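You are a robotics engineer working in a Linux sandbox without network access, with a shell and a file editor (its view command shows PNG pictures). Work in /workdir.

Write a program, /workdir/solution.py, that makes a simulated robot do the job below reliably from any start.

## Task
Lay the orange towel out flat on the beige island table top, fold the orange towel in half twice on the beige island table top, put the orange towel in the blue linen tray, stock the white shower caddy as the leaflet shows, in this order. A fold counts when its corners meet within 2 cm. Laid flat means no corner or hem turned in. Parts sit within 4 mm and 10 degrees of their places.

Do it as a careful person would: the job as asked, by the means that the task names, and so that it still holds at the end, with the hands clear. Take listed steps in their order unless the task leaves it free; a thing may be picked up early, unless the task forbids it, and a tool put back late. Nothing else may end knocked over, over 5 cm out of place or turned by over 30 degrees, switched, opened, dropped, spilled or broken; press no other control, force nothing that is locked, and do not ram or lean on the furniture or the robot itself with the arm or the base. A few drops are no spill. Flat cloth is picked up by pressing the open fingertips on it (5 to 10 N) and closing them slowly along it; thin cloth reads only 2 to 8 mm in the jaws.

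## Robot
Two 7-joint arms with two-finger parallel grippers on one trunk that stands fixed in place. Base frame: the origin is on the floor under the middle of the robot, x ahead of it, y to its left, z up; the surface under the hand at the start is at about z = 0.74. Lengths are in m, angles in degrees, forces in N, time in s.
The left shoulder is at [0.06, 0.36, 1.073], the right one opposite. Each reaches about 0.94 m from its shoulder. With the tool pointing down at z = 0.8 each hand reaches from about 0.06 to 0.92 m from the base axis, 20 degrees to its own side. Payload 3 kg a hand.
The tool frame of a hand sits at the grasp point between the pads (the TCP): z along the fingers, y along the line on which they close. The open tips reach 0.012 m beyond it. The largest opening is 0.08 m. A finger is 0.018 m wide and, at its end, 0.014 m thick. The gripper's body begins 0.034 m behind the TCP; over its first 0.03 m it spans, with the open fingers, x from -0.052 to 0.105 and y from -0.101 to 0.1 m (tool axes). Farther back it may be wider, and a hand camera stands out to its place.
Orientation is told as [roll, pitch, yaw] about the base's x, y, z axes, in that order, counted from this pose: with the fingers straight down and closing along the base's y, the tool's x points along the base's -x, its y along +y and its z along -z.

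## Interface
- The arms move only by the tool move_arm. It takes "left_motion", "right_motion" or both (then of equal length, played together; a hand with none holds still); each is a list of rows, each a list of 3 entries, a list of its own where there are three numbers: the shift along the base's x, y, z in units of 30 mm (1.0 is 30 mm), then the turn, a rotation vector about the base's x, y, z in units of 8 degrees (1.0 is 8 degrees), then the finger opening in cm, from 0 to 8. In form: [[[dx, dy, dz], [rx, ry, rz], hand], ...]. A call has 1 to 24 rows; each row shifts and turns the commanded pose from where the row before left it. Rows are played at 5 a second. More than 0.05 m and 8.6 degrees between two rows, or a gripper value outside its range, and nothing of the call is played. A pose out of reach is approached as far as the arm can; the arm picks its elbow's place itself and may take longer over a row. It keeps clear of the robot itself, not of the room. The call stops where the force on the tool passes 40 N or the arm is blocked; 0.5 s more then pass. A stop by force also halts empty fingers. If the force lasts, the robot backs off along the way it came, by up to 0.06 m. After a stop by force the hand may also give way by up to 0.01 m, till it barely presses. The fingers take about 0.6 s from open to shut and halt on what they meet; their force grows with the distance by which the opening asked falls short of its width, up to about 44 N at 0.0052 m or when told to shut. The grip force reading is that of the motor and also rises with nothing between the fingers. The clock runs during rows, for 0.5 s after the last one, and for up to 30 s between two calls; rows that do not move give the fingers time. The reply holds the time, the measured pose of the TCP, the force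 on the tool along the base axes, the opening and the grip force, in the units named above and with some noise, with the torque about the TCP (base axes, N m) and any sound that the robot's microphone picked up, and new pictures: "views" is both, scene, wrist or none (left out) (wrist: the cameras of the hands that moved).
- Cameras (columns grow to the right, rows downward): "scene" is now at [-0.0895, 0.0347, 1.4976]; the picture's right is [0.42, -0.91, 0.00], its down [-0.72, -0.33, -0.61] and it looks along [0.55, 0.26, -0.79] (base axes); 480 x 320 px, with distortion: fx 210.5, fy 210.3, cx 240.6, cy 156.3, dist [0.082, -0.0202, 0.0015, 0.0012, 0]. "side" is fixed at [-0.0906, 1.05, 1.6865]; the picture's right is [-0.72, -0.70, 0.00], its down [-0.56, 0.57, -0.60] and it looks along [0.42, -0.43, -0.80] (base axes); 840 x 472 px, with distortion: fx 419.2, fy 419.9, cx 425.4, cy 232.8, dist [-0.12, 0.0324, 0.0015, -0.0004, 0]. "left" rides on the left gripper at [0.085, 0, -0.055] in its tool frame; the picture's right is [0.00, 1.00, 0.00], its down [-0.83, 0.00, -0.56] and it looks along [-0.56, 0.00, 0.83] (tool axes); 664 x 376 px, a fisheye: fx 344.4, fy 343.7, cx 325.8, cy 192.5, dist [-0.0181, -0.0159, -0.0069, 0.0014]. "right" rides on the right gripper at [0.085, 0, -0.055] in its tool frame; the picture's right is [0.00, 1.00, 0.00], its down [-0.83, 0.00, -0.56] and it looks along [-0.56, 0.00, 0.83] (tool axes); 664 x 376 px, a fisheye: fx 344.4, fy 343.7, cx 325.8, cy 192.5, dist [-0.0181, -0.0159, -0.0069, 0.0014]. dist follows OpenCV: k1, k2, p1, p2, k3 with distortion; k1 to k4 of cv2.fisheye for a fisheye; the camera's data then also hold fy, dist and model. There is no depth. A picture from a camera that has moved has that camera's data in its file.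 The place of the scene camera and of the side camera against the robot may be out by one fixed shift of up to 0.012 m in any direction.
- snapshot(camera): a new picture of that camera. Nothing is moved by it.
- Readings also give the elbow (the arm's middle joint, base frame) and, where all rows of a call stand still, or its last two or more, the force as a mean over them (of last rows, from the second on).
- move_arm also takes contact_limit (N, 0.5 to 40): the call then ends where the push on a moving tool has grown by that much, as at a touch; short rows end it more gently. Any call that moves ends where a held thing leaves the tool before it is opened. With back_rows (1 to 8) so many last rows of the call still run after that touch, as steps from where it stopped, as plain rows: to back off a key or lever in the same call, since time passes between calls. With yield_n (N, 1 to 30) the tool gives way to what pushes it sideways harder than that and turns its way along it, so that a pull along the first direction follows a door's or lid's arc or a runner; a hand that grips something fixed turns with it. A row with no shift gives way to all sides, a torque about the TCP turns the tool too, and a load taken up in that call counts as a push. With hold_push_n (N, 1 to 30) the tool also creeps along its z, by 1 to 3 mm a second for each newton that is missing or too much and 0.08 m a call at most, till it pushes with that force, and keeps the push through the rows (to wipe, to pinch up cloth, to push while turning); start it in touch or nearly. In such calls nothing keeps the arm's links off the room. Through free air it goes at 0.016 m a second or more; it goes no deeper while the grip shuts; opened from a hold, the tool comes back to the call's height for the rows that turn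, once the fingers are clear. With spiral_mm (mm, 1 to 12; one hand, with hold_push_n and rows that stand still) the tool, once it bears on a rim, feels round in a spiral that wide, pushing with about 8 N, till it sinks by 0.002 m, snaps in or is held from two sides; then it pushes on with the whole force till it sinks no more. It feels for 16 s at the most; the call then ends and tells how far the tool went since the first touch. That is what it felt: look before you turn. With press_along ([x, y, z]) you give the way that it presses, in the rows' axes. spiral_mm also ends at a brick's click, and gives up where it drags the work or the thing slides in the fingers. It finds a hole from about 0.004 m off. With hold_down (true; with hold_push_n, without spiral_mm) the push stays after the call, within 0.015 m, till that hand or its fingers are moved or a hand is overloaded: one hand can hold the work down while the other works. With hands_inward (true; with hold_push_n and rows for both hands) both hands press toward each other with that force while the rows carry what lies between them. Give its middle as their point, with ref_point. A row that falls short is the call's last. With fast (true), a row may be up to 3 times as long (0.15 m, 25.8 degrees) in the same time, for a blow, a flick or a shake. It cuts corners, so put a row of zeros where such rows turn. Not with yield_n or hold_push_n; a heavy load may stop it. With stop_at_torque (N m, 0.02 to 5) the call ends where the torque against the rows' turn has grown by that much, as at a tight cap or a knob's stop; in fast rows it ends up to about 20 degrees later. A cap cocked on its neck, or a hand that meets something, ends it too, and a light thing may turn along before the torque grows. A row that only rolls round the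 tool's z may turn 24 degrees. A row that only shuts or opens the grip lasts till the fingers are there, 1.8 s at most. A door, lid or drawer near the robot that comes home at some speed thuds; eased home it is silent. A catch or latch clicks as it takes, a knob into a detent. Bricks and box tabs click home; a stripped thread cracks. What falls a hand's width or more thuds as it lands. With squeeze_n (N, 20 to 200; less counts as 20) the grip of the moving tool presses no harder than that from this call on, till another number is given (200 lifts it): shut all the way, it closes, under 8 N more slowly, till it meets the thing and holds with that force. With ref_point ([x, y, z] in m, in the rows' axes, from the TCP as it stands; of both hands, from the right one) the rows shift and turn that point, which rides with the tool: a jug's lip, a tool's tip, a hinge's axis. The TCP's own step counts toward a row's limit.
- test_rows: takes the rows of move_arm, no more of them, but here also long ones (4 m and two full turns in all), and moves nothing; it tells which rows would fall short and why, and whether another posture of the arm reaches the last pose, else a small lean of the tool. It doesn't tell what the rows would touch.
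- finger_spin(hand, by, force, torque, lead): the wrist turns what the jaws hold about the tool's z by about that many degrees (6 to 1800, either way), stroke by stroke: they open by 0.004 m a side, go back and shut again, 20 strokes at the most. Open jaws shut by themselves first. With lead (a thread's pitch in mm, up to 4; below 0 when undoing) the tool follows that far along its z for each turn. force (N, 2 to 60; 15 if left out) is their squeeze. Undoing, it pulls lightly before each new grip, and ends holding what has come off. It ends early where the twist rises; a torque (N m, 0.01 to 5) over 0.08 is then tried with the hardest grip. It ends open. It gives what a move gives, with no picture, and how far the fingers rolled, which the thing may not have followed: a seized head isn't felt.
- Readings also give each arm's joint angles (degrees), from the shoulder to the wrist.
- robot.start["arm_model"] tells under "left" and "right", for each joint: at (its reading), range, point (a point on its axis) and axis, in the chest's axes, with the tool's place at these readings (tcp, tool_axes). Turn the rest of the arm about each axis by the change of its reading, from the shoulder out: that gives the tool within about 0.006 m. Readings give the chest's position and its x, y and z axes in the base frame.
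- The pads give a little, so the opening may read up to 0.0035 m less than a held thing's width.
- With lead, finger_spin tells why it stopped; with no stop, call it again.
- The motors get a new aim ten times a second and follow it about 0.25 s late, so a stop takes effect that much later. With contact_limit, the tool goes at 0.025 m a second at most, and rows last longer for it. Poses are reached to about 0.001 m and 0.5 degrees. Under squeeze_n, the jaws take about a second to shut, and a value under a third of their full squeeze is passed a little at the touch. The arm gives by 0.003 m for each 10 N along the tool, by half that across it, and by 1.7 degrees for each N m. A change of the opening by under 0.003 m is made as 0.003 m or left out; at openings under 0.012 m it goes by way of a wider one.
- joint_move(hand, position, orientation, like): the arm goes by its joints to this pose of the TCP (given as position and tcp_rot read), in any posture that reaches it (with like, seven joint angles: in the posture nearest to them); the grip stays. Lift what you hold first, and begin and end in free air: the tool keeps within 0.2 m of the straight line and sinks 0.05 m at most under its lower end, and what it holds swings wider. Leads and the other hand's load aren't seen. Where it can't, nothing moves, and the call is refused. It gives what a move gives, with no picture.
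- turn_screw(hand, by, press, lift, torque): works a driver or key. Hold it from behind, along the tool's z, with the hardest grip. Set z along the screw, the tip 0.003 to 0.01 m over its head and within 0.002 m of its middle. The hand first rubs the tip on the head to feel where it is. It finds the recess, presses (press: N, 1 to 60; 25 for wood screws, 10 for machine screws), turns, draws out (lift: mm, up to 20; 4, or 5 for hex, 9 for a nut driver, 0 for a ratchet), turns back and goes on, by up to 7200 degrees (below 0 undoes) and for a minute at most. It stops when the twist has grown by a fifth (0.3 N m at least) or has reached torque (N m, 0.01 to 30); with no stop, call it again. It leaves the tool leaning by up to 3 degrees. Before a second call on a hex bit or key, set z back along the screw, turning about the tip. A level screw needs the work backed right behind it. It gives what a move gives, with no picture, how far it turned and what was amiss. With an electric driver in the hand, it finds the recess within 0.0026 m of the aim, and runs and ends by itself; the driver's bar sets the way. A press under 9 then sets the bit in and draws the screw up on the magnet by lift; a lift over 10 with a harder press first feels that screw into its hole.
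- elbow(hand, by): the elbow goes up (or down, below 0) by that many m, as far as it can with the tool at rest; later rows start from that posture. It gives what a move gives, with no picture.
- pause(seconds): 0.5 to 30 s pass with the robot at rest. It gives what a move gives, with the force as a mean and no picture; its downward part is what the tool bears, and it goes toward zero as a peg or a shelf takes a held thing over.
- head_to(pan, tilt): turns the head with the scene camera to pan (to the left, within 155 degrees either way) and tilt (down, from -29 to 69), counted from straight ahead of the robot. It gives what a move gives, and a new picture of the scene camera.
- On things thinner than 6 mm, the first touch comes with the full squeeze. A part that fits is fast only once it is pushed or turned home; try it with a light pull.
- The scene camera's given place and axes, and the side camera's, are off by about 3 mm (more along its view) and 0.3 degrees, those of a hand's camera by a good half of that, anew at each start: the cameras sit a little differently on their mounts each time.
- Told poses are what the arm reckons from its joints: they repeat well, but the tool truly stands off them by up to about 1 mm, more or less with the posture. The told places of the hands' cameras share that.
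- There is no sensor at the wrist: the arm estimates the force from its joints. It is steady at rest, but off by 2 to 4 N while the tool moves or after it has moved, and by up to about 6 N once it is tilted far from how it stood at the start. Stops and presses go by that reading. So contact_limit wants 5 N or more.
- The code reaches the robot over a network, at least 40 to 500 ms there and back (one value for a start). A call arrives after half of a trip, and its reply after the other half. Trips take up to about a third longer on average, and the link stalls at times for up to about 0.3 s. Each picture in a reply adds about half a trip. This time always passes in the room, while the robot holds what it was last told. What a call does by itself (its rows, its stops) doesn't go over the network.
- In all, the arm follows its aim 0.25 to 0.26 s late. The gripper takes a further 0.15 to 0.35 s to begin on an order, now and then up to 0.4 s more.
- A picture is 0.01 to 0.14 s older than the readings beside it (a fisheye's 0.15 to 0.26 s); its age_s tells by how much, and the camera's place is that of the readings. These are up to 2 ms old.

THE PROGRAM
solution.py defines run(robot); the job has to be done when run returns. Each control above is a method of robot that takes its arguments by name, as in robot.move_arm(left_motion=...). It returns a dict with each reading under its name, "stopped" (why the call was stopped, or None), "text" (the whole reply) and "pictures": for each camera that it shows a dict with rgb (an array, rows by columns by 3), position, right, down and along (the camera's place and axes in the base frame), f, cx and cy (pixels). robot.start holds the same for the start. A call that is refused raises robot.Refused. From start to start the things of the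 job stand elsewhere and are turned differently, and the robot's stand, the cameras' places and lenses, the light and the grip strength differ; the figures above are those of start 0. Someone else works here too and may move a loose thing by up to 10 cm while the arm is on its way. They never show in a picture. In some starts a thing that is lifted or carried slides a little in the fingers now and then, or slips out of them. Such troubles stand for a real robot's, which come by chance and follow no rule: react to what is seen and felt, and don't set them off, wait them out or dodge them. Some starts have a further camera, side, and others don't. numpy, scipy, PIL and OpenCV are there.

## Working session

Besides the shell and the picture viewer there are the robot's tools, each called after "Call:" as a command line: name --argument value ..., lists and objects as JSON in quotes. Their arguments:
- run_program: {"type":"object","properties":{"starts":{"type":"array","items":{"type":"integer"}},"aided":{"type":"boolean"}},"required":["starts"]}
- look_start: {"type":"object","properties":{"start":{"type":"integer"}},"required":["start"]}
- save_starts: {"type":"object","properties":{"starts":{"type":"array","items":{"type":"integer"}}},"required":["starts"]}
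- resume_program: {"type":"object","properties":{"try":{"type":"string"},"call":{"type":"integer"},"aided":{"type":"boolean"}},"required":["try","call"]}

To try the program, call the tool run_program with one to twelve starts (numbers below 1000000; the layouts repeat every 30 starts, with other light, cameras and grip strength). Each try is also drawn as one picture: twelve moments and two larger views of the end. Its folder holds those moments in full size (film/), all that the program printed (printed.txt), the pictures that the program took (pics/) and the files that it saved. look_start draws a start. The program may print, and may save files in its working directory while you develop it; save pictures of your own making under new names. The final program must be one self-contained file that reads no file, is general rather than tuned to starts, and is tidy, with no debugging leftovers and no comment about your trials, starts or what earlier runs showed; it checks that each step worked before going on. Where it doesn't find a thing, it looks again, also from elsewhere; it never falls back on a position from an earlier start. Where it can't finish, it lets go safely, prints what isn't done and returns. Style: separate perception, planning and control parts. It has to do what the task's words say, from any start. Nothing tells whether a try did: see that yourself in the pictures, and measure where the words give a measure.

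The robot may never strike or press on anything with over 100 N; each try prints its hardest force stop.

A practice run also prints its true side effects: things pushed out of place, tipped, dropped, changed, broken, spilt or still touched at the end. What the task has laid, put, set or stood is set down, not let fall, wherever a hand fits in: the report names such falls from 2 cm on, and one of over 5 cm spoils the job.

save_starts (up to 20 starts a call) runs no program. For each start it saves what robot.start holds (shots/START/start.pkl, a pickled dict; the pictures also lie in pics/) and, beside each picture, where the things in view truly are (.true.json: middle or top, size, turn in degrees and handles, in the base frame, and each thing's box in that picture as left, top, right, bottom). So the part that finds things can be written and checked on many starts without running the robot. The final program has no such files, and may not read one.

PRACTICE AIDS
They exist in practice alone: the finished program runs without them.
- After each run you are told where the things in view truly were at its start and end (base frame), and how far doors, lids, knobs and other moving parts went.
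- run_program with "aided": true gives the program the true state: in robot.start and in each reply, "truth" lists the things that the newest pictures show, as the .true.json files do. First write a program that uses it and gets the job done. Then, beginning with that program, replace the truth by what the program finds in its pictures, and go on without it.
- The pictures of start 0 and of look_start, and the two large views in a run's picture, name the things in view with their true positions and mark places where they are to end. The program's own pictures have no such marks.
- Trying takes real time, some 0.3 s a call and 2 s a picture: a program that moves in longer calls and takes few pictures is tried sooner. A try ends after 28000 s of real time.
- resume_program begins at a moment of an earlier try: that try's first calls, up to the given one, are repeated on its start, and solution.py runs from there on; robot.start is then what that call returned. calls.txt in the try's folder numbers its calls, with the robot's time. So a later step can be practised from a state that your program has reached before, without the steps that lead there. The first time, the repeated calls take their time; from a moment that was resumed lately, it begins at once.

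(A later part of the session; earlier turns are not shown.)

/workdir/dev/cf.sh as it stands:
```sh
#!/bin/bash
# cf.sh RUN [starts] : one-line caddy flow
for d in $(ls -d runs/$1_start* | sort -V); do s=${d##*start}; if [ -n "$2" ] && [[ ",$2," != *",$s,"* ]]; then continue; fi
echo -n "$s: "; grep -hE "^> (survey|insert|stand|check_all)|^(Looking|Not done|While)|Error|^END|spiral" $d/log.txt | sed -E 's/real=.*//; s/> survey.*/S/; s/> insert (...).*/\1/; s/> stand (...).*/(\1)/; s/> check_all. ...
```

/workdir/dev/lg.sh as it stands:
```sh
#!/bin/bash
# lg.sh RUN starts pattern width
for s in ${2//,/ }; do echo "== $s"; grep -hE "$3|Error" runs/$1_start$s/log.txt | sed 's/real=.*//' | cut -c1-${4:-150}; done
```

Call:
run_program --starts '[121,123,125,126,127,128,132,134,138,112,145,146]' --aided true

```text
start 121: the program ran to its end; ended at 372 s after 240 calls; force stops 0; side effects: none; picture: runs/042_start121/film.png
truly, at the start (base frame, m): orange towel middle [0.525, 0.355, 0.763], its own corners [[0.516, 0.32, 0.742], [0.643, 0.256, 0.752], [0.635, 0.3, 0.773], [0.398, 0.368, 0.743]], 24% lying open; beige island table top top [0.674, 0.485, 0.74], turned -90.0 degrees; blue linen tray top [0.49, 0.015, 0.744], turned -90.0 degrees; green shampoo bottle middle [0.423, 0.556, 0.797], turned -176.0 degrees; blue shower gel bottle middle [0.475, 0.881, 0.758], turned -2.0 degrees; orange lotion bottle middle [0.394, 0.755, 0.797], turned 113.0 degrees; purple deodorant bottle middle [0.337, 0.517, 0.755], turned 0.0 degrees; pink soap bar middle [0.42, 0.616, 0.773], turned -14.0 degrees; yellow nail brush middle [0.327, 0.707, 0.773], turned -178.0 degrees; shower stock board middle [0.475, 0.685, 0.745], turned -90.0 degrees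; blue linen tray middle [0.49, 0.015, 0.757], turned -90.0 degrees; white shower caddy middle [0.561, 0.7, 0.767], turned -90.0 degrees
truly, at the end (base frame, m): orange towel middle [0.525, 0.355, 0.763], its own corners [[0.516, 0.32, 0.742], [0.643, 0.255, 0.752], [0.636, 0.3, 0.773], [0.398, 0.368, 0.743]], 24% lying open; beige island table top top [0.674, 0.485, 0.74], turned -90.0 degrees; blue linen tray top [0.49, 0.015, 0.744], turned -90.0 degrees; green shampoo bottle middle [0.583, 0.763, 0.803], turned -176.0 degrees; blue shower gel bottle middle [0.583, 0.7, 0.803], turned 28.0 degrees; orange lotion bottle middle [0.584, 0.638, 0.803], turned 101.0 degrees; purple deodorant bottle middle [0.337, 0.892, 0.755], turned -141.0 degrees; pink soap bar middle [0.42, 0.616, 0.773], turned -14.0 degrees; yellow nail brush middle [0.327, 0.707, 0.773], turned -178.0 degrees; blue linen tray middle [0.49, 0.015, 0.757], turned -90.0 degrees; shower stock board middle [0.475, 0.685, 0.745], turned -90.0 degrees; white shower caddy middle [0.561, 0.7, 0.767], turned -90.0 degrees; teal work t-shirt middle [0.711, 0.944, 0.786], its own corners (two of the hem, then the upper outer ends) [[0.754, 1.043, 0.742], [0.735, 1.01, 0.741], [0.671, 1.041, 0.77], [0.685, 1.04, 0.744]], the middle of its top edge [0.689, 0.885, 0.819], 12% lying open; bathroom cleaner spray middle [0.562, 1.222, 0.99], turned 172.0 degrees

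start 123: the program ran to its end; ended at 186 s after 140 calls; force stops 0; side effects: none; picture: runs/042_start123/film.png
truly, at the start (base frame, m): orange towel middle [0.525, 0.354, 0.763], its own corners [[0.516, 0.32, 0.742], [0.643, 0.255, 0.752], [0.636, 0.3, 0.773], [0.398, 0.368, 0.743]], 24% lying open; beige island table top top [0.674, 0.485, 0.74], turned -90.0 degrees; blue linen tray top [0.49, 0.015, 0.744], turned -90.0 degrees; green shampoo bottle middle [0.351, 0.721, 0.797], turned -75.0 degrees; blue shower gel bottle middle [0.431, 0.747, 0.797], turned -24.0 degrees; orange lotion bottle middle [0.503, 0.479, 0.758], turned -178.0 degrees; purple deodorant bottle middle [0.376, 0.573, 0.787], turned -136.0 degrees; pink soap bar middle [0.332, 0.651, 0.773], turned -56.0 degrees; yellow nail brush middle [0.402, 0.656, 0.773], turned -95.0 degrees; blue linen tray middle [0.49, 0.015, 0.757], turned -90.0 degrees; shower stock board middle [0.475, 0.685, 0.745], turned -90.0 degrees; white shower caddy middle [0.561, 0.7, 0.767], turned -90.0 degrees
truly, at the end (base frame, m): orange towel middle [0.53, 0.355, 0.759], its own corners [[0.518, 0.318, 0.743], [0.644, 0.247, 0.751], [0.643, 0.308, 0.752], [0.377, 0.374, 0.753]], 28% lying open; beige island table top top [0.674, 0.485, 0.74], turned -90.0 degrees; blue linen tray top [0.49, 0.015, 0.744], turned -90.0 degrees; green shampoo bottle middle [0.351, 0.721, 0.797], turned -75.0 degrees; blue shower gel bottle middle [0.431, 0.747, 0.797], turned -24.0 degrees; orange lotion bottle middle [0.503, 0.479, 0.758], turned -178.0 degrees; purple deodorant bottle middle [0.376, 0.573, 0.787], turned -136.0 degrees; pink soap bar middle [0.332, 0.651, 0.773],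 turned -56.0 degrees; yellow nail brush middle [0.402, 0.656, 0.773], turned -95.0 degrees; shower stock board middle [0.475, 0.685, 0.745], turned -90.0 degrees; blue linen tray middle [0.49, 0.015, 0.757], turned -90.0 degrees; white shower caddy middle [0.561, 0.7, 0.767], turned -90.0 degrees; caddy leaflet middle [0.885, 0.398, 0.873], turned -69.0 degrees
truly, parts that move: bathroom cleaner trigger turns from 0 (shut) to 20 (open) degrees: -0 at the start, -0 to -0 on the way, -0 at the end

start 125: the program ran to its end; ended at 431 s after 291 calls; force stops 0; side effects: none; picture: runs/042_start125/film.png
truly, at the start (base frame, m): orange towel middle [0.575, 0.354, 0.763], its own corners [[0.566, 0.32, 0.742], [0.693, 0.255, 0.752], [0.686, 0.3, 0.773], [0.448, 0.368, 0.743]], 24% lying open; beige island table top top [0.724, 0.485, 0.74], turned -90.0 degrees; blue linen tray top [0.54, 0.015, 0.744], turned -90.0 degrees; green shampoo bottle middle [0.489, 0.88, 0.758], turned 2.0 degrees; blue shower gel bottle middle [0.496, 0.739, 0.797], turned 13.0 degrees; orange lotion bottle middle [0.417, 0.559, 0.797], turned -155.0 degrees; purple deodorant bottle middle [0.531, 0.516, 0.755], turned 169.0 degrees; pink soap bar middle [0.359, 0.707, 0.77], turned -170.0 degrees; yellow nail brush middle [0.526, 0.667, 0.773], turned 112.0 degrees; blue linen tray middle [0.54, 0.015, 0.757], turned -90.0 degrees; shower stock board middle [0.525, 0.685, 0.745], turned -90.0 degrees
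truly, at the end (base frame, m): orange towel middle [0.575, 0.355, 0.763], its own corners [[0.566, 0.32, 0.742], [0.693, 0.255, 0.752], [0.686, 0.3, 0.773], [0.448, 0.367, 0.743]], 25% lying open; beige island table top top [0.724, 0.485, 0.74], turned -90.0 degrees; blue linen tray top [0.54, 0.015, 0.744], turned -90.0 degrees; green shampoo bottle middle [0.633, 0.762, 0.803], turned -33.0 degrees; blue shower gel bottle middle [0.635, 0.699, 0.803], turned 9.0 degrees; orange lotion bottle middle [0.635, 0.638, 0.803], turned -159.0 degrees; purple deodorant bottle middle [0.583, 0.7, 0.793], turned -66.0 degrees; pink soap bar middle [0.585, 0.758, 0.779], turned -90.0 degrees; yellow nail brush middle [0.583, 0.642, 0.779], turned -90.0 degrees; shower stock board middle [0.525, 0.685, 0.745], turned -90.0 degrees; blue linen tray middle [0.54, 0.015, 0.757], turned -90.0 degrees; white shower caddy middle [0.611, 0.7, 0.767], turned -90.0 degrees

start 126: the program ran to its end; ended at 242 s after 175 calls; force stops 0; side effects: none; picture: runs/042_start126/film.png
truly, at the start (base frame, m): orange towel middle [0.525, 0.355, 0.763], its own corners [[0.516, 0.32, 0.742], [0.643, 0.256, 0.752], [0.635, 0.3, 0.773], [0.398, 0.368, 0.743]], 24% lying open; beige island table top top [0.674, 0.485, 0.74], turned -90.0 degrees; blue linen tray top [0.49, 0.015, 0.744], turned -90.0 degrees; green shampoo bottle middle [0.443, 0.562, 0.797], turned -111.0 degrees; blue shower gel bottle middle [0.462, 0.744, 0.797], turned 25.0 degrees; orange lotion bottle middle [0.477, 0.682, 0.797], turned -159.0 degrees; purple deodorant bottle middle [0.385, 0.606, 0.787], turned 9.0 degrees; pink soap bar middle [0.336, 0.734, 0.773], turned 150.0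 degrees; yellow nail brush middle [0.449, 0.622, 0.773], turned 12.0 degrees; blue linen tray middle [0.49, 0.015, 0.757], turned -90.0 degrees; shower stock board middle [0.475, 0.685, 0.745], turned -90.0 degrees; white shower caddy middle [0.561, 0.7, 0.767], turned -90.0 degrees
truly, at the end (base frame, m): orange towel middle [0.525, 0.355, 0.763], its own corners [[0.516, 0.32, 0.742], [0.643, 0.256, 0.752], [0.635, 0.3, 0.773], [0.398, 0.368, 0.743]], 24% lying open; beige island table top top [0.674, 0.485, 0.74], turned -90.0 degrees; blue linen tray top [0.49, 0.015, 0.744], turned -90.0 degrees; green shampoo bottle middle [0.584, 0.763, 0.803], turned -105.0 degrees; blue shower gel bottle middle [0.585, 0.7, 0.803], turned 27.0 degrees; orange lotion bottle middle [0.584, 0.639, 0.803], turned -162.0 degrees; purple deodorant bottle middle [0.533, 0.7, 0.793], turned 11.0 degrees; pink soap bar middle [0.535, 0.758, 0.779], turned 91.0 degrees; yellow nail brush middle [0.533, 0.641, 0.779], turned -90.0 degrees; blue linen tray middle [0.49, 0.015, 0.757], turned -90.0 degrees; shower stock board middle [0.475, 0.685, 0.745], turned -90.0 degrees; white shower caddy middle [0.561, 0.7, 0.767], turned -90.0 degrees

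start 127: the program ran to its end; ended at 249 s after 182 calls; force stops 0; side effects: none; picture: runs/042_start127/film.png
truly, at the start (base frame, m): orange towel middle [0.675, 0.004, 0.763], its own corners [[0.666, -0.03, 0.742], [0.793, -0.095, 0.752], [0.786, -0.05, 0.773], [0.548, 0.018, 0.743]], 24% lying open; beige island table top top [0.824, 0.135, 0.74], turned -90.0 degrees; blue linen tray top [0.64, -0.335, 0.744], turned -90.0 degrees; green shampoo bottle middle [0.561, 0.387, 0.797], turned 29.0 degrees; blue shower gel bottle middle [0.603, 0.458, 0.797], turned -134.0 degrees; orange lotion bottle middle [0.617, 0.356, 0.797], turned -178.0 degrees; purple deodorant bottle middle [0.496, 0.163, 0.755], turned 0.0 degrees; pink soap bar middle [0.494, 0.438, 0.773], turned 30.0 degrees; yellow nail brush middle [0.496, 0.312, 0.773], turned 126.0 degrees; shower stock board middle [0.625, 0.335, 0.745], turned -90.0 degrees; white shower caddy middle [0.711, 0.35, 0.767], turned -90.0 degrees; blue linen tray middle [0.64, -0.335, 0.757], turned -90.0 degrees
truly, at the end (base frame, m): orange towel middle [0.675, 0.004, 0.763], its own corners [[0.666, -0.03, 0.742], [0.793, -0.095, 0.752], [0.786, -0.05, 0.773], [0.548, 0.018, 0.743]], 24% lying open; beige island table top top [0.824, 0.135, 0.74], turned -90.0 degrees; blue linen tray top [0.64, -0.335, 0.744], turned -90.0 degrees; green shampoo bottle middle [0.735, 0.411, 0.803], turned 22.0 degrees; blue shower gel bottle middle [0.734, 0.35, 0.803], turned -132.0 degrees; orange lotion bottle middle [0.733, 0.287, 0.803], turned -177.0 degrees; purple deodorant bottle middle [0.685, 0.351, 0.793], turned -38.0 degrees; pink soap bar middle [0.685, 0.409, 0.779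], turned 90.0 degrees; yellow nail brush middle [0.684, 0.291, 0.779], turned 90.0 degrees; shower stock board middle [0.625, 0.335, 0.745], turned -90.0 degrees; blue linen tray middle [0.64, -0.335, 0.757], turned -90.0 degrees; white shower caddy middle [0.711, 0.35, 0.767], turned -90.0 degrees

start 128: the program ran to its end; ended at 386 s after 233 calls; force stops 0; side effects: none; picture: runs/042_start128/film.png
truly, at the start (base frame, m): orange towel middle [0.575, 0.304, 0.763], its own corners [[0.566, 0.27, 0.742], [0.693, 0.205, 0.752], [0.686, 0.25, 0.773], [0.448, 0.318, 0.743]], 24% lying open; beige island table top top [0.724, 0.435, 0.74], turned -90.0 degrees; blue linen tray top [0.54, -0.035, 0.744], turned -90.0 degrees; green shampoo bottle middle [0.47, 0.517, 0.797], turned 19.0 degrees; blue shower gel bottle middle [0.456, 0.828, 0.757], turned 180.0 degrees; orange lotion bottle middle [0.502, 0.681, 0.797], turned 180.0 degrees; purple deodorant bottle middle [0.383, 0.558, 0.787], turned -50.0 degrees; pink soap bar middle [0.337, 0.742, 0.751], turned -108.0 degrees; yellow nail brush middle [0.427, 0.649, 0.773], turned -3.0 degrees; blue linen tray middle [0.54, -0.035, 0.757], turned -90.0 degrees; shower stock board middle [0.525, 0.635, 0.745], turned -90.0 degrees; white shower caddy middle [0.611, 0.65, 0.767], turned -90.0 degrees
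truly, at the end (base frame, m): orange towel middle [0.575, 0.304, 0.763], its own corners [[0.566, 0.27, 0.742], [0.693, 0.205, 0.752], [0.686, 0.25, 0.773], [0.448, 0.318, 0.743]], 24% lying open; beige island table top top [0.724, 0.435, 0.74], turned -90.0 degrees; blue linen tray top [0.54, -0.035, 0.744], turned -90.0 degrees; green shampoo bottle middle [0.634, 0.712, 0.803], turned 14.0 degrees; blue shower gel bottle middle [0.635, 0.651, 0.803], turned 88.0 degrees; orange lotion bottle middle [0.634, 0.589, 0.803], turned 173.0 degrees; purple deodorant bottle middle [0.584, 0.65, 0.793], turned -44.0 degrees; pink soap bar middle [0.584, 0.708, 0.779], turned -90.0 degrees; yellow nail brush middle [0.583, 0.593, 0.779], turned -90.0 degrees; shower stock board middle [0.525, 0.635, 0.745], turned -90.0 degrees; blue linen tray middle [0.54, -0.035, 0.757], turned -90.0 degrees; white shower caddy middle [0.611, 0.65, 0.767], turned -90.0 degrees

start 132: the program ran to its end; ended at 283 s after 175 calls; force stops 0; side effects: none; picture: runs/042_start132/film.png
truly, at the start (base frame, m): orange towel middle [0.525, 0.354, 0.763], its own corners [[0.516, 0.32, 0.742], [0.643, 0.255, 0.752], [0.636, 0.3, 0.773], [0.398, 0.368, 0.743]], 24% lying open; beige island table top top [0.674, 0.485, 0.74], turned -90.0 degrees; blue linen tray top [0.49, 0.015, 0.744], turned -90.0 degrees; green shampoo bottle middle [0.463, 0.575, 0.797], turned 26.0 degrees; blue shower gel bottle middle [0.407, 0.805, 0.797], turned 135.0 degrees; orange lotion bottle middle [0.409, 0.719, 0.797], turned 89.0 degrees; purple deodorant bottle middle [0.47, 0.665, 0.787], turned -30.0 degrees; pink soap bar middle [0.288, 0.803, 0.751], turned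 86.0 degrees; yellow nail brush middle [0.352, 0.594, 0.773], turned -143.0 degrees; blue linen tray middle [0.49, 0.015, 0.757], turned -90.0 degrees; shower stock board middle [0.475, 0.685, 0.745], turned -90.0 degrees; white shower caddy middle [0.561, 0.7, 0.767], turned -90.0 degrees
truly, at the end (base frame, m): orange towel middle [0.525, 0.354, 0.763], its own corners [[0.516, 0.32, 0.742], [0.643, 0.255, 0.752], [0.636, 0.3, 0.773], [0.398, 0.368, 0.743]], 24% lying open; beige island table top top [0.674, 0.485, 0.74], turned -90.0 degrees; blue linen tray top [0.49, 0.015, 0.744], turned -90.0 degrees; green shampoo bottle middle [0.585, 0.762, 0.803], turned 27.0 degrees; blue shower gel bottle middle [0.583, 0.701, 0.803], turned 136.0 degrees; orange lotion bottle middle [0.584, 0.639, 0.803], turned 91.0 degrees; purple deodorant bottle middle [0.534, 0.7, 0.793], turned -29.0 degrees; pink soap bar middle [0.534, 0.758, 0.779], turned -90.0 degrees; yellow nail brush middle [0.535, 0.641, 0.779], turned 90.0 degrees; shower stock board middle [0.475, 0.685, 0.745], turned -90.0 degrees; blue linen tray middle [0.49, 0.015, 0.757], turned -90.0 degrees; white shower caddy middle [0.561, 0.7, 0.767], turned -90.0 degrees

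start 134: the program ran to its end; ended at 333 s after 231 calls; force stops 0; side effects: none; picture: runs/042_start134/film.png
truly, at the start (base frame, m): orange towel middle [0.525, 0.354, 0.763], its own corners [[0.516, 0.32, 0.742], [0.643, 0.255, 0.752], [0.636, 0.3, 0.773], [0.398, 0.368, 0.743]], 24% lying open; beige island table top top [0.674, 0.485, 0.74], turned -90.0 degrees; blue linen tray top [0.49, 0.015, 0.744], turned -90.0 degrees; green shampoo bottle middle [0.499, 0.562, 0.797], turned 62.0 degrees; blue shower gel bottle middle [0.416, 0.774, 0.797], turned -171.0 degrees; orange lotion bottle middle [0.32, 0.495, 0.758], turned 177.0 degrees; purple deodorant bottle middle [0.413, 0.625, 0.787], turned 59.0 degrees; pink soap bar middle [0.352, 0.754, 0.773], turned 106.0 degrees; yellow nail brush middle [0.402, 0.709, 0.773], turned 89.0 degrees; blue linen tray middle [0.49, 0.015, 0.757], turned -90.0 degrees; shower stock board middle [0.475, 0.685, 0.745], turned -90.0 degrees; white shower caddy middle [0.561, 0.7, 0.767], turned -90.0 degrees
truly, at the end (base frame, m): orange towel middle [0.525, 0.354, 0.763], its own corners [[0.516, 0.32, 0.742], [0.643, 0.255, 0.752], [0.636, 0.3, 0.773], [0.398, 0.368, 0.743]], 24% lying open; beige island table top top [0.674, 0.485, 0.74], turned -90.0 degrees; blue linen tray top [0.49, 0.015, 0.744], turned -90.0 degrees; green shampoo bottle middle [0.585, 0.762, 0.803], turned 66.0 degrees; blue shower gel bottle middle [0.585, 0.7, 0.803], turned -168.0 degrees; orange lotion bottle middle [0.584, 0.638, 0.803], turned 134.0 degrees; purple deodorant bottle middle [0.533, 0.7, 0.793], turned 62.0 degrees; pink soap bar middle [0.534, 0.759, 0.779], turned 90.0 degrees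; yellow nail brush middle [0.533, 0.643, 0.779], turned -90.0 degrees; shower stock board middle [0.475, 0.685, 0.745], turned -90.0 degrees; blue linen tray middle [0.49, 0.015, 0.757], turned -90.0 degrees; white shower caddy middle [0.561, 0.7, 0.767], turned -90.0 degrees
truly, parts that move: bathroom cleaner trigger turns from 0 (shut) to 20 (open) degrees: -0 at the start, -0 to -0 on the way, -0 at the end

start 138: the program ran to its end; ended at 358 s after 268 calls; force stops 0; side effects: none; picture: runs/042_start138/film.png
truly, at the start (base frame, m): orange towel middle [0.575, 0.304, 0.763], its own corners [[0.566, 0.27, 0.742], [0.693, 0.205, 0.752], [0.686, 0.25, 0.773], [0.448, 0.318, 0.743]], 24% lying open; beige island table top top [0.724, 0.435, 0.74], turned -90.0 degrees; blue linen tray top [0.54, -0.035, 0.744], turned -90.0 degrees; green shampoo bottle middle [0.493, 0.507, 0.797], turned -105.0 degrees; blue shower gel bottle middle [0.421, 0.631, 0.797], turned -79.0 degrees; orange lotion bottle middle [0.484, 0.601, 0.797], turned 26.0 degrees; purple deodorant bottle middle [0.38, 0.556, 0.787], turned 13.0 degrees; pink soap bar middle [0.377, 0.696, 0.773], turned -47.0 degrees; yellow nail brush middle [0.398, 0.805, 0.75], turned 46.0 degrees; blue linen tray middle [0.54, -0.035, 0.757], turned -90.0 degrees
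truly, at the end (base frame, m): orange towel middle [0.576, 0.305, 0.762], its own corners [[0.566, 0.27, 0.742], [0.693, 0.201, 0.751], [0.689, 0.25, 0.766], [0.448, 0.318, 0.745]], 26% lying open; beige island table top top [0.724, 0.435, 0.74], turned -90.0 degrees; blue linen tray top [0.54, -0.035, 0.744], turned -90.0 degrees; green shampoo bottle middle [0.633, 0.712, 0.803], turned -102.0 degrees; blue shower gel bottle middle [0.634, 0.65, 0.803], turned -82.0 degrees; orange lotion bottle middle [0.633, 0.588, 0.803], turned 25.0 degrees; purple deodorant bottle middle [0.582, 0.651, 0.793], turned 7.0 degrees; pink soap bar middle [0.583, 0.709, 0.779], turned -89.0 degrees; yellow nail brush middle [0.583, 0.592, 0.779], turned -89.0 degrees; white shower caddy middle [0.611, 0.65, 0.767], turned -90.0 degrees; shower stock board middle [0.525, 0.635, 0.745], turned -90.0 degrees; blue linen tray middle [0.54, -0.035, 0.757], turned -90.0 degrees; teal work t-shirt middle [0.761, 0.894, 0.786], its own corners (two of the hem, then the upper outer ends) [[0.804, 0.992, 0.742], [0.785, 0.96, 0.741], [0.721, 0.99, 0.77], [0.736, 0.99, 0.744]], the middle of its top edge [0.739, 0.835, 0.819], 12% lying open
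truly, parts that move: bathroom cleaner trigger turns from 0 (shut) to 20 (open) degrees: -0 at the start, -0 to -0 on the way, -0 at the end

start 112: the program ran to its end; ended at 350 s after 233 calls; force stops 0; side effects: none; picture: runs/042_start112/film.png
truly, at the start (base frame, m): orange towel middle [0.675, 0.004, 0.763], its own corners [[0.666, -0.03, 0.742], [0.793, -0.095, 0.752], [0.786, -0.05, 0.773], [0.548, 0.018, 0.743]], 24% lying open; beige island table top top [0.824, 0.135, 0.74], turned -90.0 degrees; blue linen tray top [0.64, -0.335, 0.744], turned -90.0 degrees; green shampoo bottle middle [0.639, 0.207, 0.797], turned -10.0 degrees; blue shower gel bottle middle [0.543, 0.457, 0.797], turned -114.0 degrees; orange lotion bottle middle [0.568, 0.338, 0.797], turned -61.0 degrees; purple deodorant bottle middle [0.621, 0.361, 0.787], turned 174.0 degrees; pink soap bar middle [0.463, 0.47, 0.77], turned 148.0 degrees; yellow nail brush middle [0.504, 0.281, 0.773], turned -173.0 degrees; shower stock board middle [0.625, 0.335, 0.745], turned -90.0 degrees; white shower caddy middle [0.711, 0.35, 0.767], turned -90.0 degrees; blue linen tray middle [0.64, -0.335, 0.757], turned -90.0 degrees
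truly, at the end (base frame, m): orange towel middle [0.675, 0.004, 0.763], its own corners [[0.666, -0.03, 0.742], [0.793, -0.095, 0.752], [0.786, -0.05, 0.773], [0.548, 0.018, 0.743]], 24% lying open; beige island table top top [0.824, 0.135, 0.74], turned -90.0 degrees; blue linen tray top [0.64, -0.335, 0.744], turned -90.0 degrees; green shampoo bottle middle [0.731, 0.412, 0.803], turned -11.0 degrees; blue shower gel bottle middle [0.733, 0.351, 0.803], turned -108.0 degrees; orange lotion bottle middle [0.734, 0.287, 0.803], turned -62.0 degrees; purple deodorant bottle middle [0.684, 0.35, 0.793], turned -169.0 degrees; pink soap bar middle [0.681, 0.406, 0.779], turned -90.0 degrees; yellow nail brush middle [0.683, 0.29, 0.779], turned 91.0 degrees; blue linen tray middle [0.64, -0.335, 0.757], turned -90.0 degrees; shower stock board middle [0.625, 0.335, 0.745], turned -90.0 degrees; white shower caddy middle [0.71, 0.35, 0.767], turned -89.0 degrees
truly, parts that move: bathroom cleaner trigger turns from 0 (shut) to 20 (open) degrees: -0 at the start, -0 to -0 on the way, -0 at the end

start 145: the program ran to its end; ended at 316 s after 199 calls; force stops 0; side effects: none; picture: runs/042_start145/film.png
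truly, at the start (base frame, m): orange towel middle [0.525, 0.354, 0.763], its own corners [[0.516, 0.32, 0.742], [0.643, 0.255, 0.752], [0.636, 0.3, 0.773], [0.398, 0.368, 0.743]], 24% lying open; beige island table top top [0.674, 0.485, 0.74], turned -90.0 degrees; blue linen tray top [0.49, 0.015, 0.744], turned -90.0 degrees; green shampoo bottle middle [0.5, 0.567, 0.797], turned -157.0 degrees; blue shower gel bottle middle [0.416, 0.807, 0.797], turned -167.0 degrees; orange lotion bottle middle [0.473, 0.679, 0.797], turned -166.0 degrees; purple deodorant bottle middle [0.389, 0.593, 0.787], turned 20.0 degrees; pink soap bar middle [0.359, 0.745, 0.773], turned 145.0 degrees; yellow nail brush middle [0.292, 0.657, 0.75], turned -77.0 degrees; blue linen tray middle [0.49, 0.015, 0.757], turned -90.0 degrees; shower stock board middle [0.475, 0.685, 0.745], turned -90.0 degrees; white shower caddy middle [0.561, 0.7, 0.767], turned -90.0 degrees
truly, at the end (base frame, m): orange towel middle [0.528, 0.354, 0.761], its own corners [[0.517, 0.318, 0.742], [0.643, 0.249, 0.751], [0.642, 0.303, 0.756], [0.396, 0.368, 0.743]], 27% lying open; beige island table top top [0.674, 0.485, 0.74], turned -90.0 degrees; blue linen tray top [0.49, 0.015, 0.744], turned -90.0 degrees; green shampoo bottle middle [0.585, 0.762, 0.803], turned -163.0 degrees; blue shower gel bottle middle [0.585, 0.7, 0.803], turned -168.0 degrees; orange lotion bottle middle [0.585, 0.64, 0.803], turned -169.0 degrees; purple deodorant bottle middle [0.534, 0.699, 0.793], turned 21.0 degrees; pink soap bar middle [0.535, 0.757, 0.779], turned 89.0 degrees; yellow nail brush middle [0.535, 0.641, 0.779], turned -90.0 degrees; shower stock board middle [0.475, 0.685, 0.745], turned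 -90.0 degrees; blue linen tray middle [0.49, 0.015, 0.757], turned -90.0 degrees; white shower caddy middle [0.561, 0.7, 0.767], turned -90.0 degrees

start 146: the program ran to its end; ended at 332 s after 229 calls; force stops 0; side effects: none; picture: runs/042_start146/film.png
truly, at the start (base frame, m): orange towel middle [0.675, 0.005, 0.763], its own corners [[0.666, -0.03, 0.742], [0.793, -0.094, 0.752], [0.786, -0.05, 0.773], [0.548, 0.018, 0.743]], 24% lying open; beige island table top top [0.824, 0.135, 0.74], turned -90.0 degrees; blue linen tray top [0.64, -0.335, 0.744], turned -90.0 degrees; green shampoo bottle middle [0.597, 0.319, 0.797], turned -8.0 degrees; blue shower gel bottle middle [0.48, 0.341, 0.797], turned 5.0 degrees; orange lotion bottle middle [0.484, 0.286, 0.797], turned 70.0 degrees; purple deodorant bottle middle [0.541, 0.358, 0.787], turned 78.0 degrees; pink soap bar middle [0.605, 0.395, 0.773], turned 67.0 degrees; yellow nail brush middle [0.484, 0.171, 0.75], turned 173.0 degrees; shower stock board middle [0.625, 0.335, 0.745], turned -90.0 degrees; white shower caddy middle [0.711, 0.35, 0.767], turned -90.0 degrees; blue linen tray middle [0.64, -0.335, 0.757], turned -90.0 degrees
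truly, at the end (base frame, m): orange towel middle [0.675, 0.005, 0.763], its own corners [[0.666, -0.03, 0.742], [0.793, -0.094, 0.752], [0.786, -0.05, 0.773], [0.548, 0.018, 0.743]], 24% lying open; beige island table top top [0.824, 0.135, 0.74], turned -90.0 degrees; blue linen tray top [0.64, -0.335, 0.744], turned -90.0 degrees; green shampoo bottle middle [0.734, 0.413, 0.803], turned -5.0 degrees; blue shower gel bottle middle [0.733, 0.349, 0.803], turned 1.0 degrees; orange lotion bottle middle [0.735, 0.288, 0.803], turned 67.0 degrees; purple deodorant bottle middle [0.683, 0.35, 0.793], turned 84.0 degrees; pink soap bar middle [0.685, 0.409, 0.779], turned -90.0 degrees; yellow nail brush middle [0.685, 0.291, 0.779], turned 90.0 degrees; shower stock board middle [0.625, 0.335, 0.745], turned -90.0 degrees; blue linen tray middle [0.64, -0.335, 0.757], turned -90.0 degrees; white shower caddy middle [0.711, 0.35, 0.767], turned -90.0 degrees
```

```bash
cd /workdir; dev/cf.sh 042 | sed 's/if TROUBLES.*enough/ABORT/'; dev/lg.sh 042 121,123 '^> approach|^= (refine|held)|^Looking|^=    ' 210 | tail -48
```

```text
112: S gre blu ora pur pin ~spiral [the left hand lost what it held] S (yel) (yel) yel CHECK END 349.7  
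121: S [the hand has no room to take the purple deodorant bottle] S (pur) gre (blu) [the left hand lost what it held] S blu [the left hand lost what it held] S ora [the left hand lost what it held]     ABORT END 372.3  
123: S [the hand touched something on its way to the orange lotion bottle] S [the hand touched something on its way to the orange lotion bottle] S [the hand touched something on its way to the orange lotion bottle] S [the hand touched something on its way to the orange lotion bottle]     ABORT END 185.7  
125: S (pur) (pur) (gre) [the green shampoo bottle has shifted in the fingers] S gre [the left hand lost what it held] S blu ora pur pin ~spiral yel ~spiral CHECK END 431.1  
126: S gre blu ora pur pin (yel) yel ~spiral CHECK END 242.2  
127: S (pur) gre blu ora pur pin yel CHECK END 248.7  
128: S gre (blu) blu [the left hand lost what it held] S ora pur (pin) pin ~spiral yel ~spiral CHECK END 385.4  
132: S gre blu ora pur (pin) pin yel CHECK END 283.1  
134: S (ora) gre blu (ora) ora pur pin yel ~spiral CHECK [the yellow nail brush does not sit home] S CHECK END 333.4  
138: S gre blu ora pur pin ~spiral (yel) yel CHECK [the yellow nail brush does not sit home] S CHECK [the yellow nail brush does not sit home] S CHECK [the yellow nail brush does not sit home] S CHECK [the yellow nail brush does not sit home]     ABORT END 357.6  
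145: S gre blu ora pur pin ~spiral (yel) (yel) yel ~spiral CHECK END 316.2  
146: S (yel) gre blu ora pur pin ~spiral [the hand has no room to take the item] S [the caddy is not to be seen] S yel ~spiral CHECK END 331.6  
=    yellow P([0.3263, 0.7061, 0.773] z=[0.0, 0.0, 1.0] x=1.0) vs true [-0.7 -0.9  0. ] t0 y-178.0 cpu=4.6
> approach T(orange c=1.1 G([ 0.   0.  46.5] w=24) pick=[0.3944, 0.7461, 0.844][0, 0, 3] drop=[0.5836, 0.6376, 0.85][0, 0, 0]) [18] 
= refine_item orange P([0.3943, 0.7465, 0.7975] z=[0.0, 0.0, 1.0] x=6.6) vs true [-0.7 -0.5  0.5] t0 y108.0 cpu=0.0
= held_pose orange SAME P([0.5836, 0.6375, 0.8513] z=[0.0, 0.0, 1.0] x=0.0) vs true [-0.4 -0.5 -0.7] t0 y101.0 shift [0. 0. 0.] turn [0. 0. 0.] cpu=0.0
> approach T(purple c=10.9 G([-4.   0.  10.5] w=30) pick=[0.3489, 0.8999, 0.759][0, 52, 120] drop=[0.5357, 0.4868, 0.788][0, -38, 90]) [3] 
= refine_item purple P([0.3549, 0.89, 0.755] z=[-0.5, 0.87, 0.0] x=120.1) vs true [-0.1  0.   0. ] t90 y-150.0 cpu=0.0
Looking at the items anew: the left hand lost what it held
    if TROUBLES[0]>=4 or SPY[0].last['time']>420: raise RuntimeError('enough')
RuntimeError: enough
== 123
=    green P([0.3502, 0.7215, 0.7975] z=[0.0, 0.0, 1.0] x=-1.6) vs true [-0.8  0.5  0.5] t0 y-75.0
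=    blue P([0.4299, 0.7472, 0.7975] z=[0.0, 0.0, 1.0] x=-0.9) vs true [-1.1  0.2  0.5] t0 y-24.0
=    orange P([0.5016, 0.48, 0.7575] z=[0.02, -1.0, 0.0] x=-88.7) vs true [-1.4  1.  -0.5] t90 y-178.0
=    purple P([0.375, 0.5733, 0.7875] z=[0.0, 0.0, 1.0] x=-6.9) vs true [-1.   0.3  0.5] t0 y-136.0
=    pink P([0.3309, 0.6511, 0.773] z=[0.0, 0.0, 1.0] x=124.0) vs true [-1.1  0.1  0. ] t0 y-56.0
=    yellow P([0.4009, 0.6563, 0.773] z=[0.0, 0.0, 1.0] x=85.0) vs true [-1.1  0.3  0. ] t0 y-95.0 cpu=5.7
> approach T(orange c=7.0 G([-4.   0.  20.5] w=35) pick=[0.502, 0.4595, 0.7615][0, 52, -89] drop=[0.4093, 0.9487, 0.808][0, -38, -15]) [9] 
= refine_item orange P([0.5017, 0.4812, 0.7575] z=[0.02, -1.0, 0.0] x=-88.6) vs true [-1.3  2.2 -0.5] t90 y-178.0 cpu=0.1
Looking at the items anew: the hand touched something on its way to the orange lotion bottle
=    green P([0.3503, 0.7215, 0.7975] z=[0.0, 0.0, 1.0] x=-3.5) vs true [-0.7  0.5  0.5] t0 y-75.0
=    blue P([0.4302, 0.7472, 0.7975] z=[0.0, 0.0, 1.0] x=-0.1) vs true [-0.8  0.2  0.5] t0 y-24.0
=    orange P([0.5018, 0.4801, 0.7575] z=[0.03, -1.0, 0.0] x=-88.3) vs true [-1.2  1.1 -0.5] t90 y-178.0
=    purple P([0.3753, 0.5734, 0.7875] z=[0.0, 0.0, 1.0] x=2.5) vs true [-0.7  0.4  0.5] t0 y-136.0
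=    pink P([0.3311, 0.6515, 0.773] z=[0.0, 0.0, 1.0] x=123.9) vs true [-0.9  0.5  0. ] t0 y-56.0
=    yellow P([0.4012, 0.6565, 0.773] z=[0.0, 0.0, 1.0] x=85.2) vs true [-0.8  0.5  0. ] t0 y-95.0 cpu=2.9
> approach T(orange c=7.0 G([-4.   0.  20.5] w=35) pick=[0.5024, 0.4596, 0.7615][0, 52, -88] drop=[0.4093, 0.9487, 0.808][0, -38, -15]) [9] 
= refine_item orange P([0.5019, 0.4809, 0.7575] z=[0.03, -1.0, 0.0] x=-88.5) vs true [-1.1  1.9 -0.5] t90 y-178.0 cpu=0.0
Looking at the items anew: the hand touched something on its way to the orange lotion bottle
=    green P([0.3504, 0.7218, 0.7975] z=[0.0, 0.0, 1.0] x=0.7) vs true [-0.6  0.8  0.5] t0 y-75.0
=    blue P([0.4302, 0.7475, 0.7975] z=[0.0, 0.0, 1.0] x=0.4) vs true [-0.8  0.5  0.5] t0 y-24.0
=    orange P([0.5018, 0.4798, 0.7575] z=[0.03, -1.0, 0.0] x=-88.5) vs true [-1.2  0.8 -0.5] t90 y-178.0
=    purple P([0.3752, 0.5731, 0.7875] z=[0.0, 0.0, 1.0] x=0.1) vs true [-0.8  0.1  0.5] t0 y-136.0
=    pink P([0.331, 0.651, 0.773] z=[0.0, 0.0, 1.0] x=124.6) vs true [-1.  0.  0.] t0 y-56.0
=    yellow P([0.4009, 0.6566, 0.773] z=[0.0, 0.0, 1.0] x=84.9) vs true [-1.1  0.6  0. ] t0 y-95.0 cpu=5.5
> approach T(orange c=7.0 G([-4.   0.  20.5] w=35) pick=[0.5023, 0.4593, 0.7615][0, 52, -89] drop=[0.4093, 0.9487, 0.808][0, -38, -15]) [9] 
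= refine_item orange P([0.5017, 0.4811, 0.7575] z=[0.02, -1.0, 0.0] x=-88.6) vs true [-1.3  2.1 -0.5] t90 y-178.0 cpu=0.0
Looking at the items anew: the hand touched something on its way to the orange lotion bottle
=    green P([0.3502, 0.7214, 0.7975] z=[0.0, 0.0, 1.0] x=-1.6) vs true [-0.8  0.4  0.5] t0 y-75.0
=    blue P([0.43, 0.7472, 0.7975] z=[0.0, 0.0, 1.0] x=0.0) vs true [-1.   0.2  0.5] t0 y-24.0
=    orange P([0.5016, 0.4797, 0.7575] z=[0.02, -1.0, 0.0] x=-88.9) vs true [-1.4  0.7 -0.5] t90 y-178.0
=    purple P([0.3753, 0.5734, 0.7875] z=[0.0, 0.0, 1.0] x=-1.9) vs true [-0.7  0.4  0.5] t0 y-136.0
=    pink P([0.3312, 0.6513, 0.773] z=[0.0, 0.0, 1.0] x=124.0) vs true [-0.8  0.3  0. ] t0 y-56.0
=    yellow P([0.4009, 0.6564, 0.773] z=[0.0, 0.0, 1.0] x=84.9) vs true [-1.1  0.4  0. ] t0 y-95.0 cpu=3.0
> approach T(orange c=7.0 G([-4.   0.  20.5] w=35) pick=[0.502, 0.4592, 0.7615][0, 52, -89] drop=[0.4093, 0.9487, 0.808][0, -38, -15]) [9] 
= refine_item orange P([0.5018, 0.481, 0.7575] z=[0.02, -1.0, 0.0] x=-88.6) vs true [-1.2  2.  -0.5] t90 y-178.0 cpu=0.0
Looking at the items anew: the hand touched something on its way to the orange lotion bottle
    if TROUBLES[0]>=4 or SPY[0].last['time']>420: raise RuntimeError('enough')
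RuntimeError: enough
```

```bash
cd /workdir && for s in 112 121 125 128; do echo "== $s"; grep -vE "snap|[<>] (look|check_scene|is_above|in_reach|check_caddy|transfer)" runs/042_start$s/log.txt | grep -B5 -m1 "^! .*lost what" | sed 's/real=.*//; s/, /,/g' | cut -c1-210; done; echo; dev/lg.sh 042 138,134 'pose_in_pocket yellow' | tail -12;  dev/lg.sh 042 125 '= (held|refine).* green|approach T.green' 220 | head -8; dev/lg.sh 042 146 '^=.*yellow|^> in_reach \[\]|Looking|^> approach T.yel' 200 | tail -16
```

```text
== 112
  144 t=218 m {'contact_limit': 7} l: [0.5278,0.2839,0.7858] [0.0,29.7,6.2] F[-0.1,0.9,1.1] o=0.0319 j=[3,31,4,119,5,59,9] 
  145 t=219 m  l: [0.5277,0.2839,0.7858] [0.0,29.7,6.2] F[-0.1,0.9,1.2] o=0.0192 j=[3,31,4,119,5,59,9] 
> set_down T(yellow c=14.5 G([24.  0. 12.] w=20) pick=[0.5275,0.2842,0.785][0,30,7] drop=[0.6839,0.2688,0.805][0,30,-90]) 
> go_over P([0.6839,0.2688,0.839] z=[-0.0,0.5,-0.87] x=90.1) pts step=0.0350 
  146 t=221 m  l: [0.5737,0.2794,0.8594] [-2.1,22.1,-22.6] F[-1.3,0.9,0.4] o=0.0 j=[4,25,6,116,-6,62,-8] stopped in row 7 (left hand): the held thing left the tool; the commanded pose is now the 
! go_over: the left hand lost what it held
== 121
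  128 t=208 m {'contact_limit': 7} l: [0.536,0.4918,0.8339] [0.0,-0.1,-33.6] F[-0.6,0.1,1.6] o=0.036 j=[-4,17,-10,138,7,25,-54] 
  129 t=210 m  l: [0.536,0.4917,0.834] [-0.1,-0.1,-33.6] F[-0.8,-0.1,1.8] o=0.024 j=[-4,17,-10,138,7,25,-54] 
> set_down T(blue c=1.1 G([ 0.   0.  46.5] w=24) pick=[0.5358,0.4916,0.834][0,0,-33] drop=[0.5834,0.6999,0.85][0,0,-30]) 
> go_over P([0.5834,0.6999,0.898] z=[0.0,0.0,-1.0] x=150.1) pts step=0.0350 
  130 t=211 m  l: [0.5362,0.4951,0.907] [-0.1,-0.1,-33.6] F[0.3,0.8,-0.5] o=0.0 j=[-3,6,-12,138,2,36,-51] stopped in row 4 (left hand): the held thing left the tool; the commanded pose is now the 
! go_over: the left hand lost what it held
== 125
  156 t=229 m {'contact_limit': 7} l: [0.4964,0.7385,0.8435] [0.0,0.0,-0.7] F[-0.2,0.4,-0.2] o=0.0365 j=[-47,25,6,121,-4,34,-39] 
  157 t=230 m  l: [0.4962,0.7383,0.8433] [0.0,0.0,-0.7] F[-0.1,0.5,-0.3] o=0.0241 j=[-47,25,6,121,-4,34,-39] 
> set_down T(blue c=1.0 G([ 0.   0.  46.5] w=24) pick=[0.4961,0.7385,0.844][0,0,-1] drop=[0.6343,0.6999,0.85][0,0,0]) 
> go_over P([0.6343,0.6999,0.898] z=[0.0,0.0,-1.0] x=-180.0) pts step=0.0350 
  158 t=231 m  l: [0.5325,0.7279,0.9087] [0.0,0.1,-0.7] F[-0.5,0.1,1.4] o=0.0 j=[-44,21,7,116,-4,43,-36] stopped in row 4 (left hand): the held thing left the tool; the commanded pose is now the 
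! go_over: the left hand lost what it held
== 128
  101 t=163 m {'contact_limit': 7} l: [0.5025,0.6809,0.8431] [0.1,0.1,-15.4] F[0.1,-0.2,0.7] o=0.0363 j=[-29,21,-6,128,4,31,-54] 
  102 t=164 m  l: [0.5025,0.681,0.8432] [0.2,0.1,-15.4] F[0.1,0.1,0.8] o=0.0242 j=[-29,21,-6,128,4,31,-54] 
> set_down T(orange c=1.0 G([ 0.   0.  46.5] w=24) pick=[0.5024,0.6813,0.844][0,0,-15] drop=[0.6343,0.5878,0.85][0,0,-15]) 
> go_over P([0.6343,0.5878,0.898] z=[0.0,0.0,-1.0] x=164.9) pts step=0.0350 
  103 t=166 m  l: [0.5436,0.6519,0.9077] [0.0,0.2,-15.3] F[-0.1,-0.4,0.4] o=0.0 j=[-25,16,-6,124,2,40,-48] stopped in row 4 (left hand): the held thing left the tool; the commanded pose is now the 
! go_over: the left hand lost what it held

= pose_in_pocket yellow h=-3.4 z=[ 0. -0.  1.] vs true [-0.8 -0.5  0. ] t0 y-89.0 cpu=0.1
= pose_in_pocket yellow None vs true [-0.8 -0.5  0. ] t0 y-89.0 cpu=0.0
= pose_in_pocket yellow h=-3.0 z=[0. 0. 1.] vs true [-0.5 -0.5  0. ] t0 y-89.0 cpu=0.1
= pose_in_pocket yellow h=-9.4 z=[0.   0.29 0.96] vs true [-0.5 -0.5  0. ] t0 y-89.0 cpu=0.0
    if TROUBLES[0]>=4 or SPY[0].last['time']>420: raise RuntimeError('enough')
RuntimeError: enough
== 134
= pose_in_pocket yellow None vs true [131.7 -66.4   6. ] t0 y89.0 cpu=0.1
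= pose_in_pocket yellow h=4.4 z=[-0.   -0.01  1.  ] vs true [1.1 0.  0. ] t0 y-90.0 cpu=0.0
= pose_in_pocket yellow h=-8.8 z=[0.   0.28 0.96] vs true [1.1 0.  0. ] t0 y-90.0 cpu=0.0
= pose_in_pocket yellow h=-0.5 z=[-0.   -0.01  1.  ] vs true [ 1.2 -0.1  0. ] t0 y-90.0 cpu=0.1
= pose_in_pocket yellow h=0.7 z=[-0.   -0.01  1.  ] vs true [ 1.2 -0.1  0. ] t0 y-90.0 cpu=0.0
== 125
> approach T(green c=10.6 G([4.  0.  5.5] w=35) pick=[0.4904, 0.8856, 0.7615][0, -30, -90] drop=[0.6041, 0.484, 0.793][0, 60, -75]) [3] 
= refine_item green P([0.4892, 0.8782, 0.7575] z=[-0.04, 1.0, 0.0] x=92.2) vs true [ 0.2 -1.8 -0.5] t90 y2.0 cpu=0.0
< approach T(green c=10.6 G([4.  0.  5.5] w=35) pick=[0.4889, 0.8837, 0.7615][0, -30, -88] drop=[0.6041, 0.484, 0.793][0, 60, -75])
= held_pose green SAME P([0.603, 0.4879, 0.8074] z=[-0.0, 0.0, 1.0] x=-74.9) vs true [-0.  -0.1 -1.6] t0 y-39.0 shift [0. 0. 0.] turn [0. 0. 0.] cpu=0.0
> approach T(green c=1.0 G([ 0.   0.  46.5] w=24) pick=[0.6034, 0.4881, 0.834][0, 0, -30] drop=[0.6342, 0.7617, 0.85][0, 0, -30]) [15] 
= refine_item green P([0.6039, 0.4877, 0.7875] z=[0.0, -0.0, 1.0] x=-74.3) vs true [ 0.9 -1.3  0.5] t0 y-39.0 cpu=0.0
< approach T(green c=1.0 G([ 0.   0.  46.5] w=24) pick=[0.6039, 0.4877, 0.834][0, 0, -29] drop=[0.6342, 0.7617, 0.85][0, 0, -30])
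= pose_in_pocket yellow None vs true [200.8 121.8  29. ] t90 y173.0 cpu=0.1
=    yellow P([0.485, 0.1714, 0.75] z=[-0.12, -0.99, -0.0] x=-7.1) vs true [1.  0.4 0. ] t90 y173.0 cpu=5.0
> approach T(yellow c=13.8 G([  0. -10.   5.] w=62) pick=[0.4843, 0.1664, 0.76][0, 45, -97] drop=[0.5555, 0.6114, 0.7715][0, -33, -60]) [3] 
= refine_item yellow P([0.4849, 0.1714, 0.75] z=[-0.13, -0.99, -0.0] x=-7.5) vs true [0.9 0.4 0. ] t90 y173.0 cpu=0.0
= held_pose yellow SAME P([0.5605, 0.6041, 0.784] z=[0.1, -0.18, 0.98] x=-150.0) vs true [-0.5  1.1  0. ] t12 y-150.0 shift [0. 0. 0.] turn [0. 0. 0.] cpu=0.0
> in_reach [] 
> in_reach [] 
Looking at the items anew: the hand has no room to take the item
Looking at the items anew: the caddy is not to be seen
= pose_in_pocket yellow None vs true [ 127.8 -313.1   16. ] t0 y-150.0 cpu=0.1
=    yellow P([0.5583, 0.6077, 0.763] z=[0.0, 0.0, 1.0] x=-147.1) vs true [1.3 1.7 0. ] t0 y-150.0 cpu=0.4
> approach T(yellow c=14.7 G([24.  0. 12.] w=20) pick=[0.5785, 0.6208, 0.775][0, 30, 33] drop=[0.6848, 0.2689, 0.805][0, 30, -90]) [9] 
= refine_item yellow P([0.5581, 0.6065, 0.763] z=[0.0, 0.0, 1.0] x=-149.8) vs true [1.1 0.5 0. ] t0 y-150.0 cpu=0.0
= held_pose yellow SAME P([0.6844, 0.2935, 0.8272] z=[0.0, -0.0, 1.0] x=-89.8) vs true [-0.6 -0.5 -0.8] t0 y90.0 shift [0. 0. 0.] turn [0. 0. 0.] cpu=0.0
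= pose_in_pocket yellow h=3.3 z=[ 0. -0.  1.] vs true [-0.2  1.9  0. ] t0 y90.0 cpu=0.0
= pose_in_pocket yellow h=0.2 z=[ 0.   -0.01  1.  ] vs true [-0.2  1.9  0. ] t0 y90.0 cpu=0.0
```

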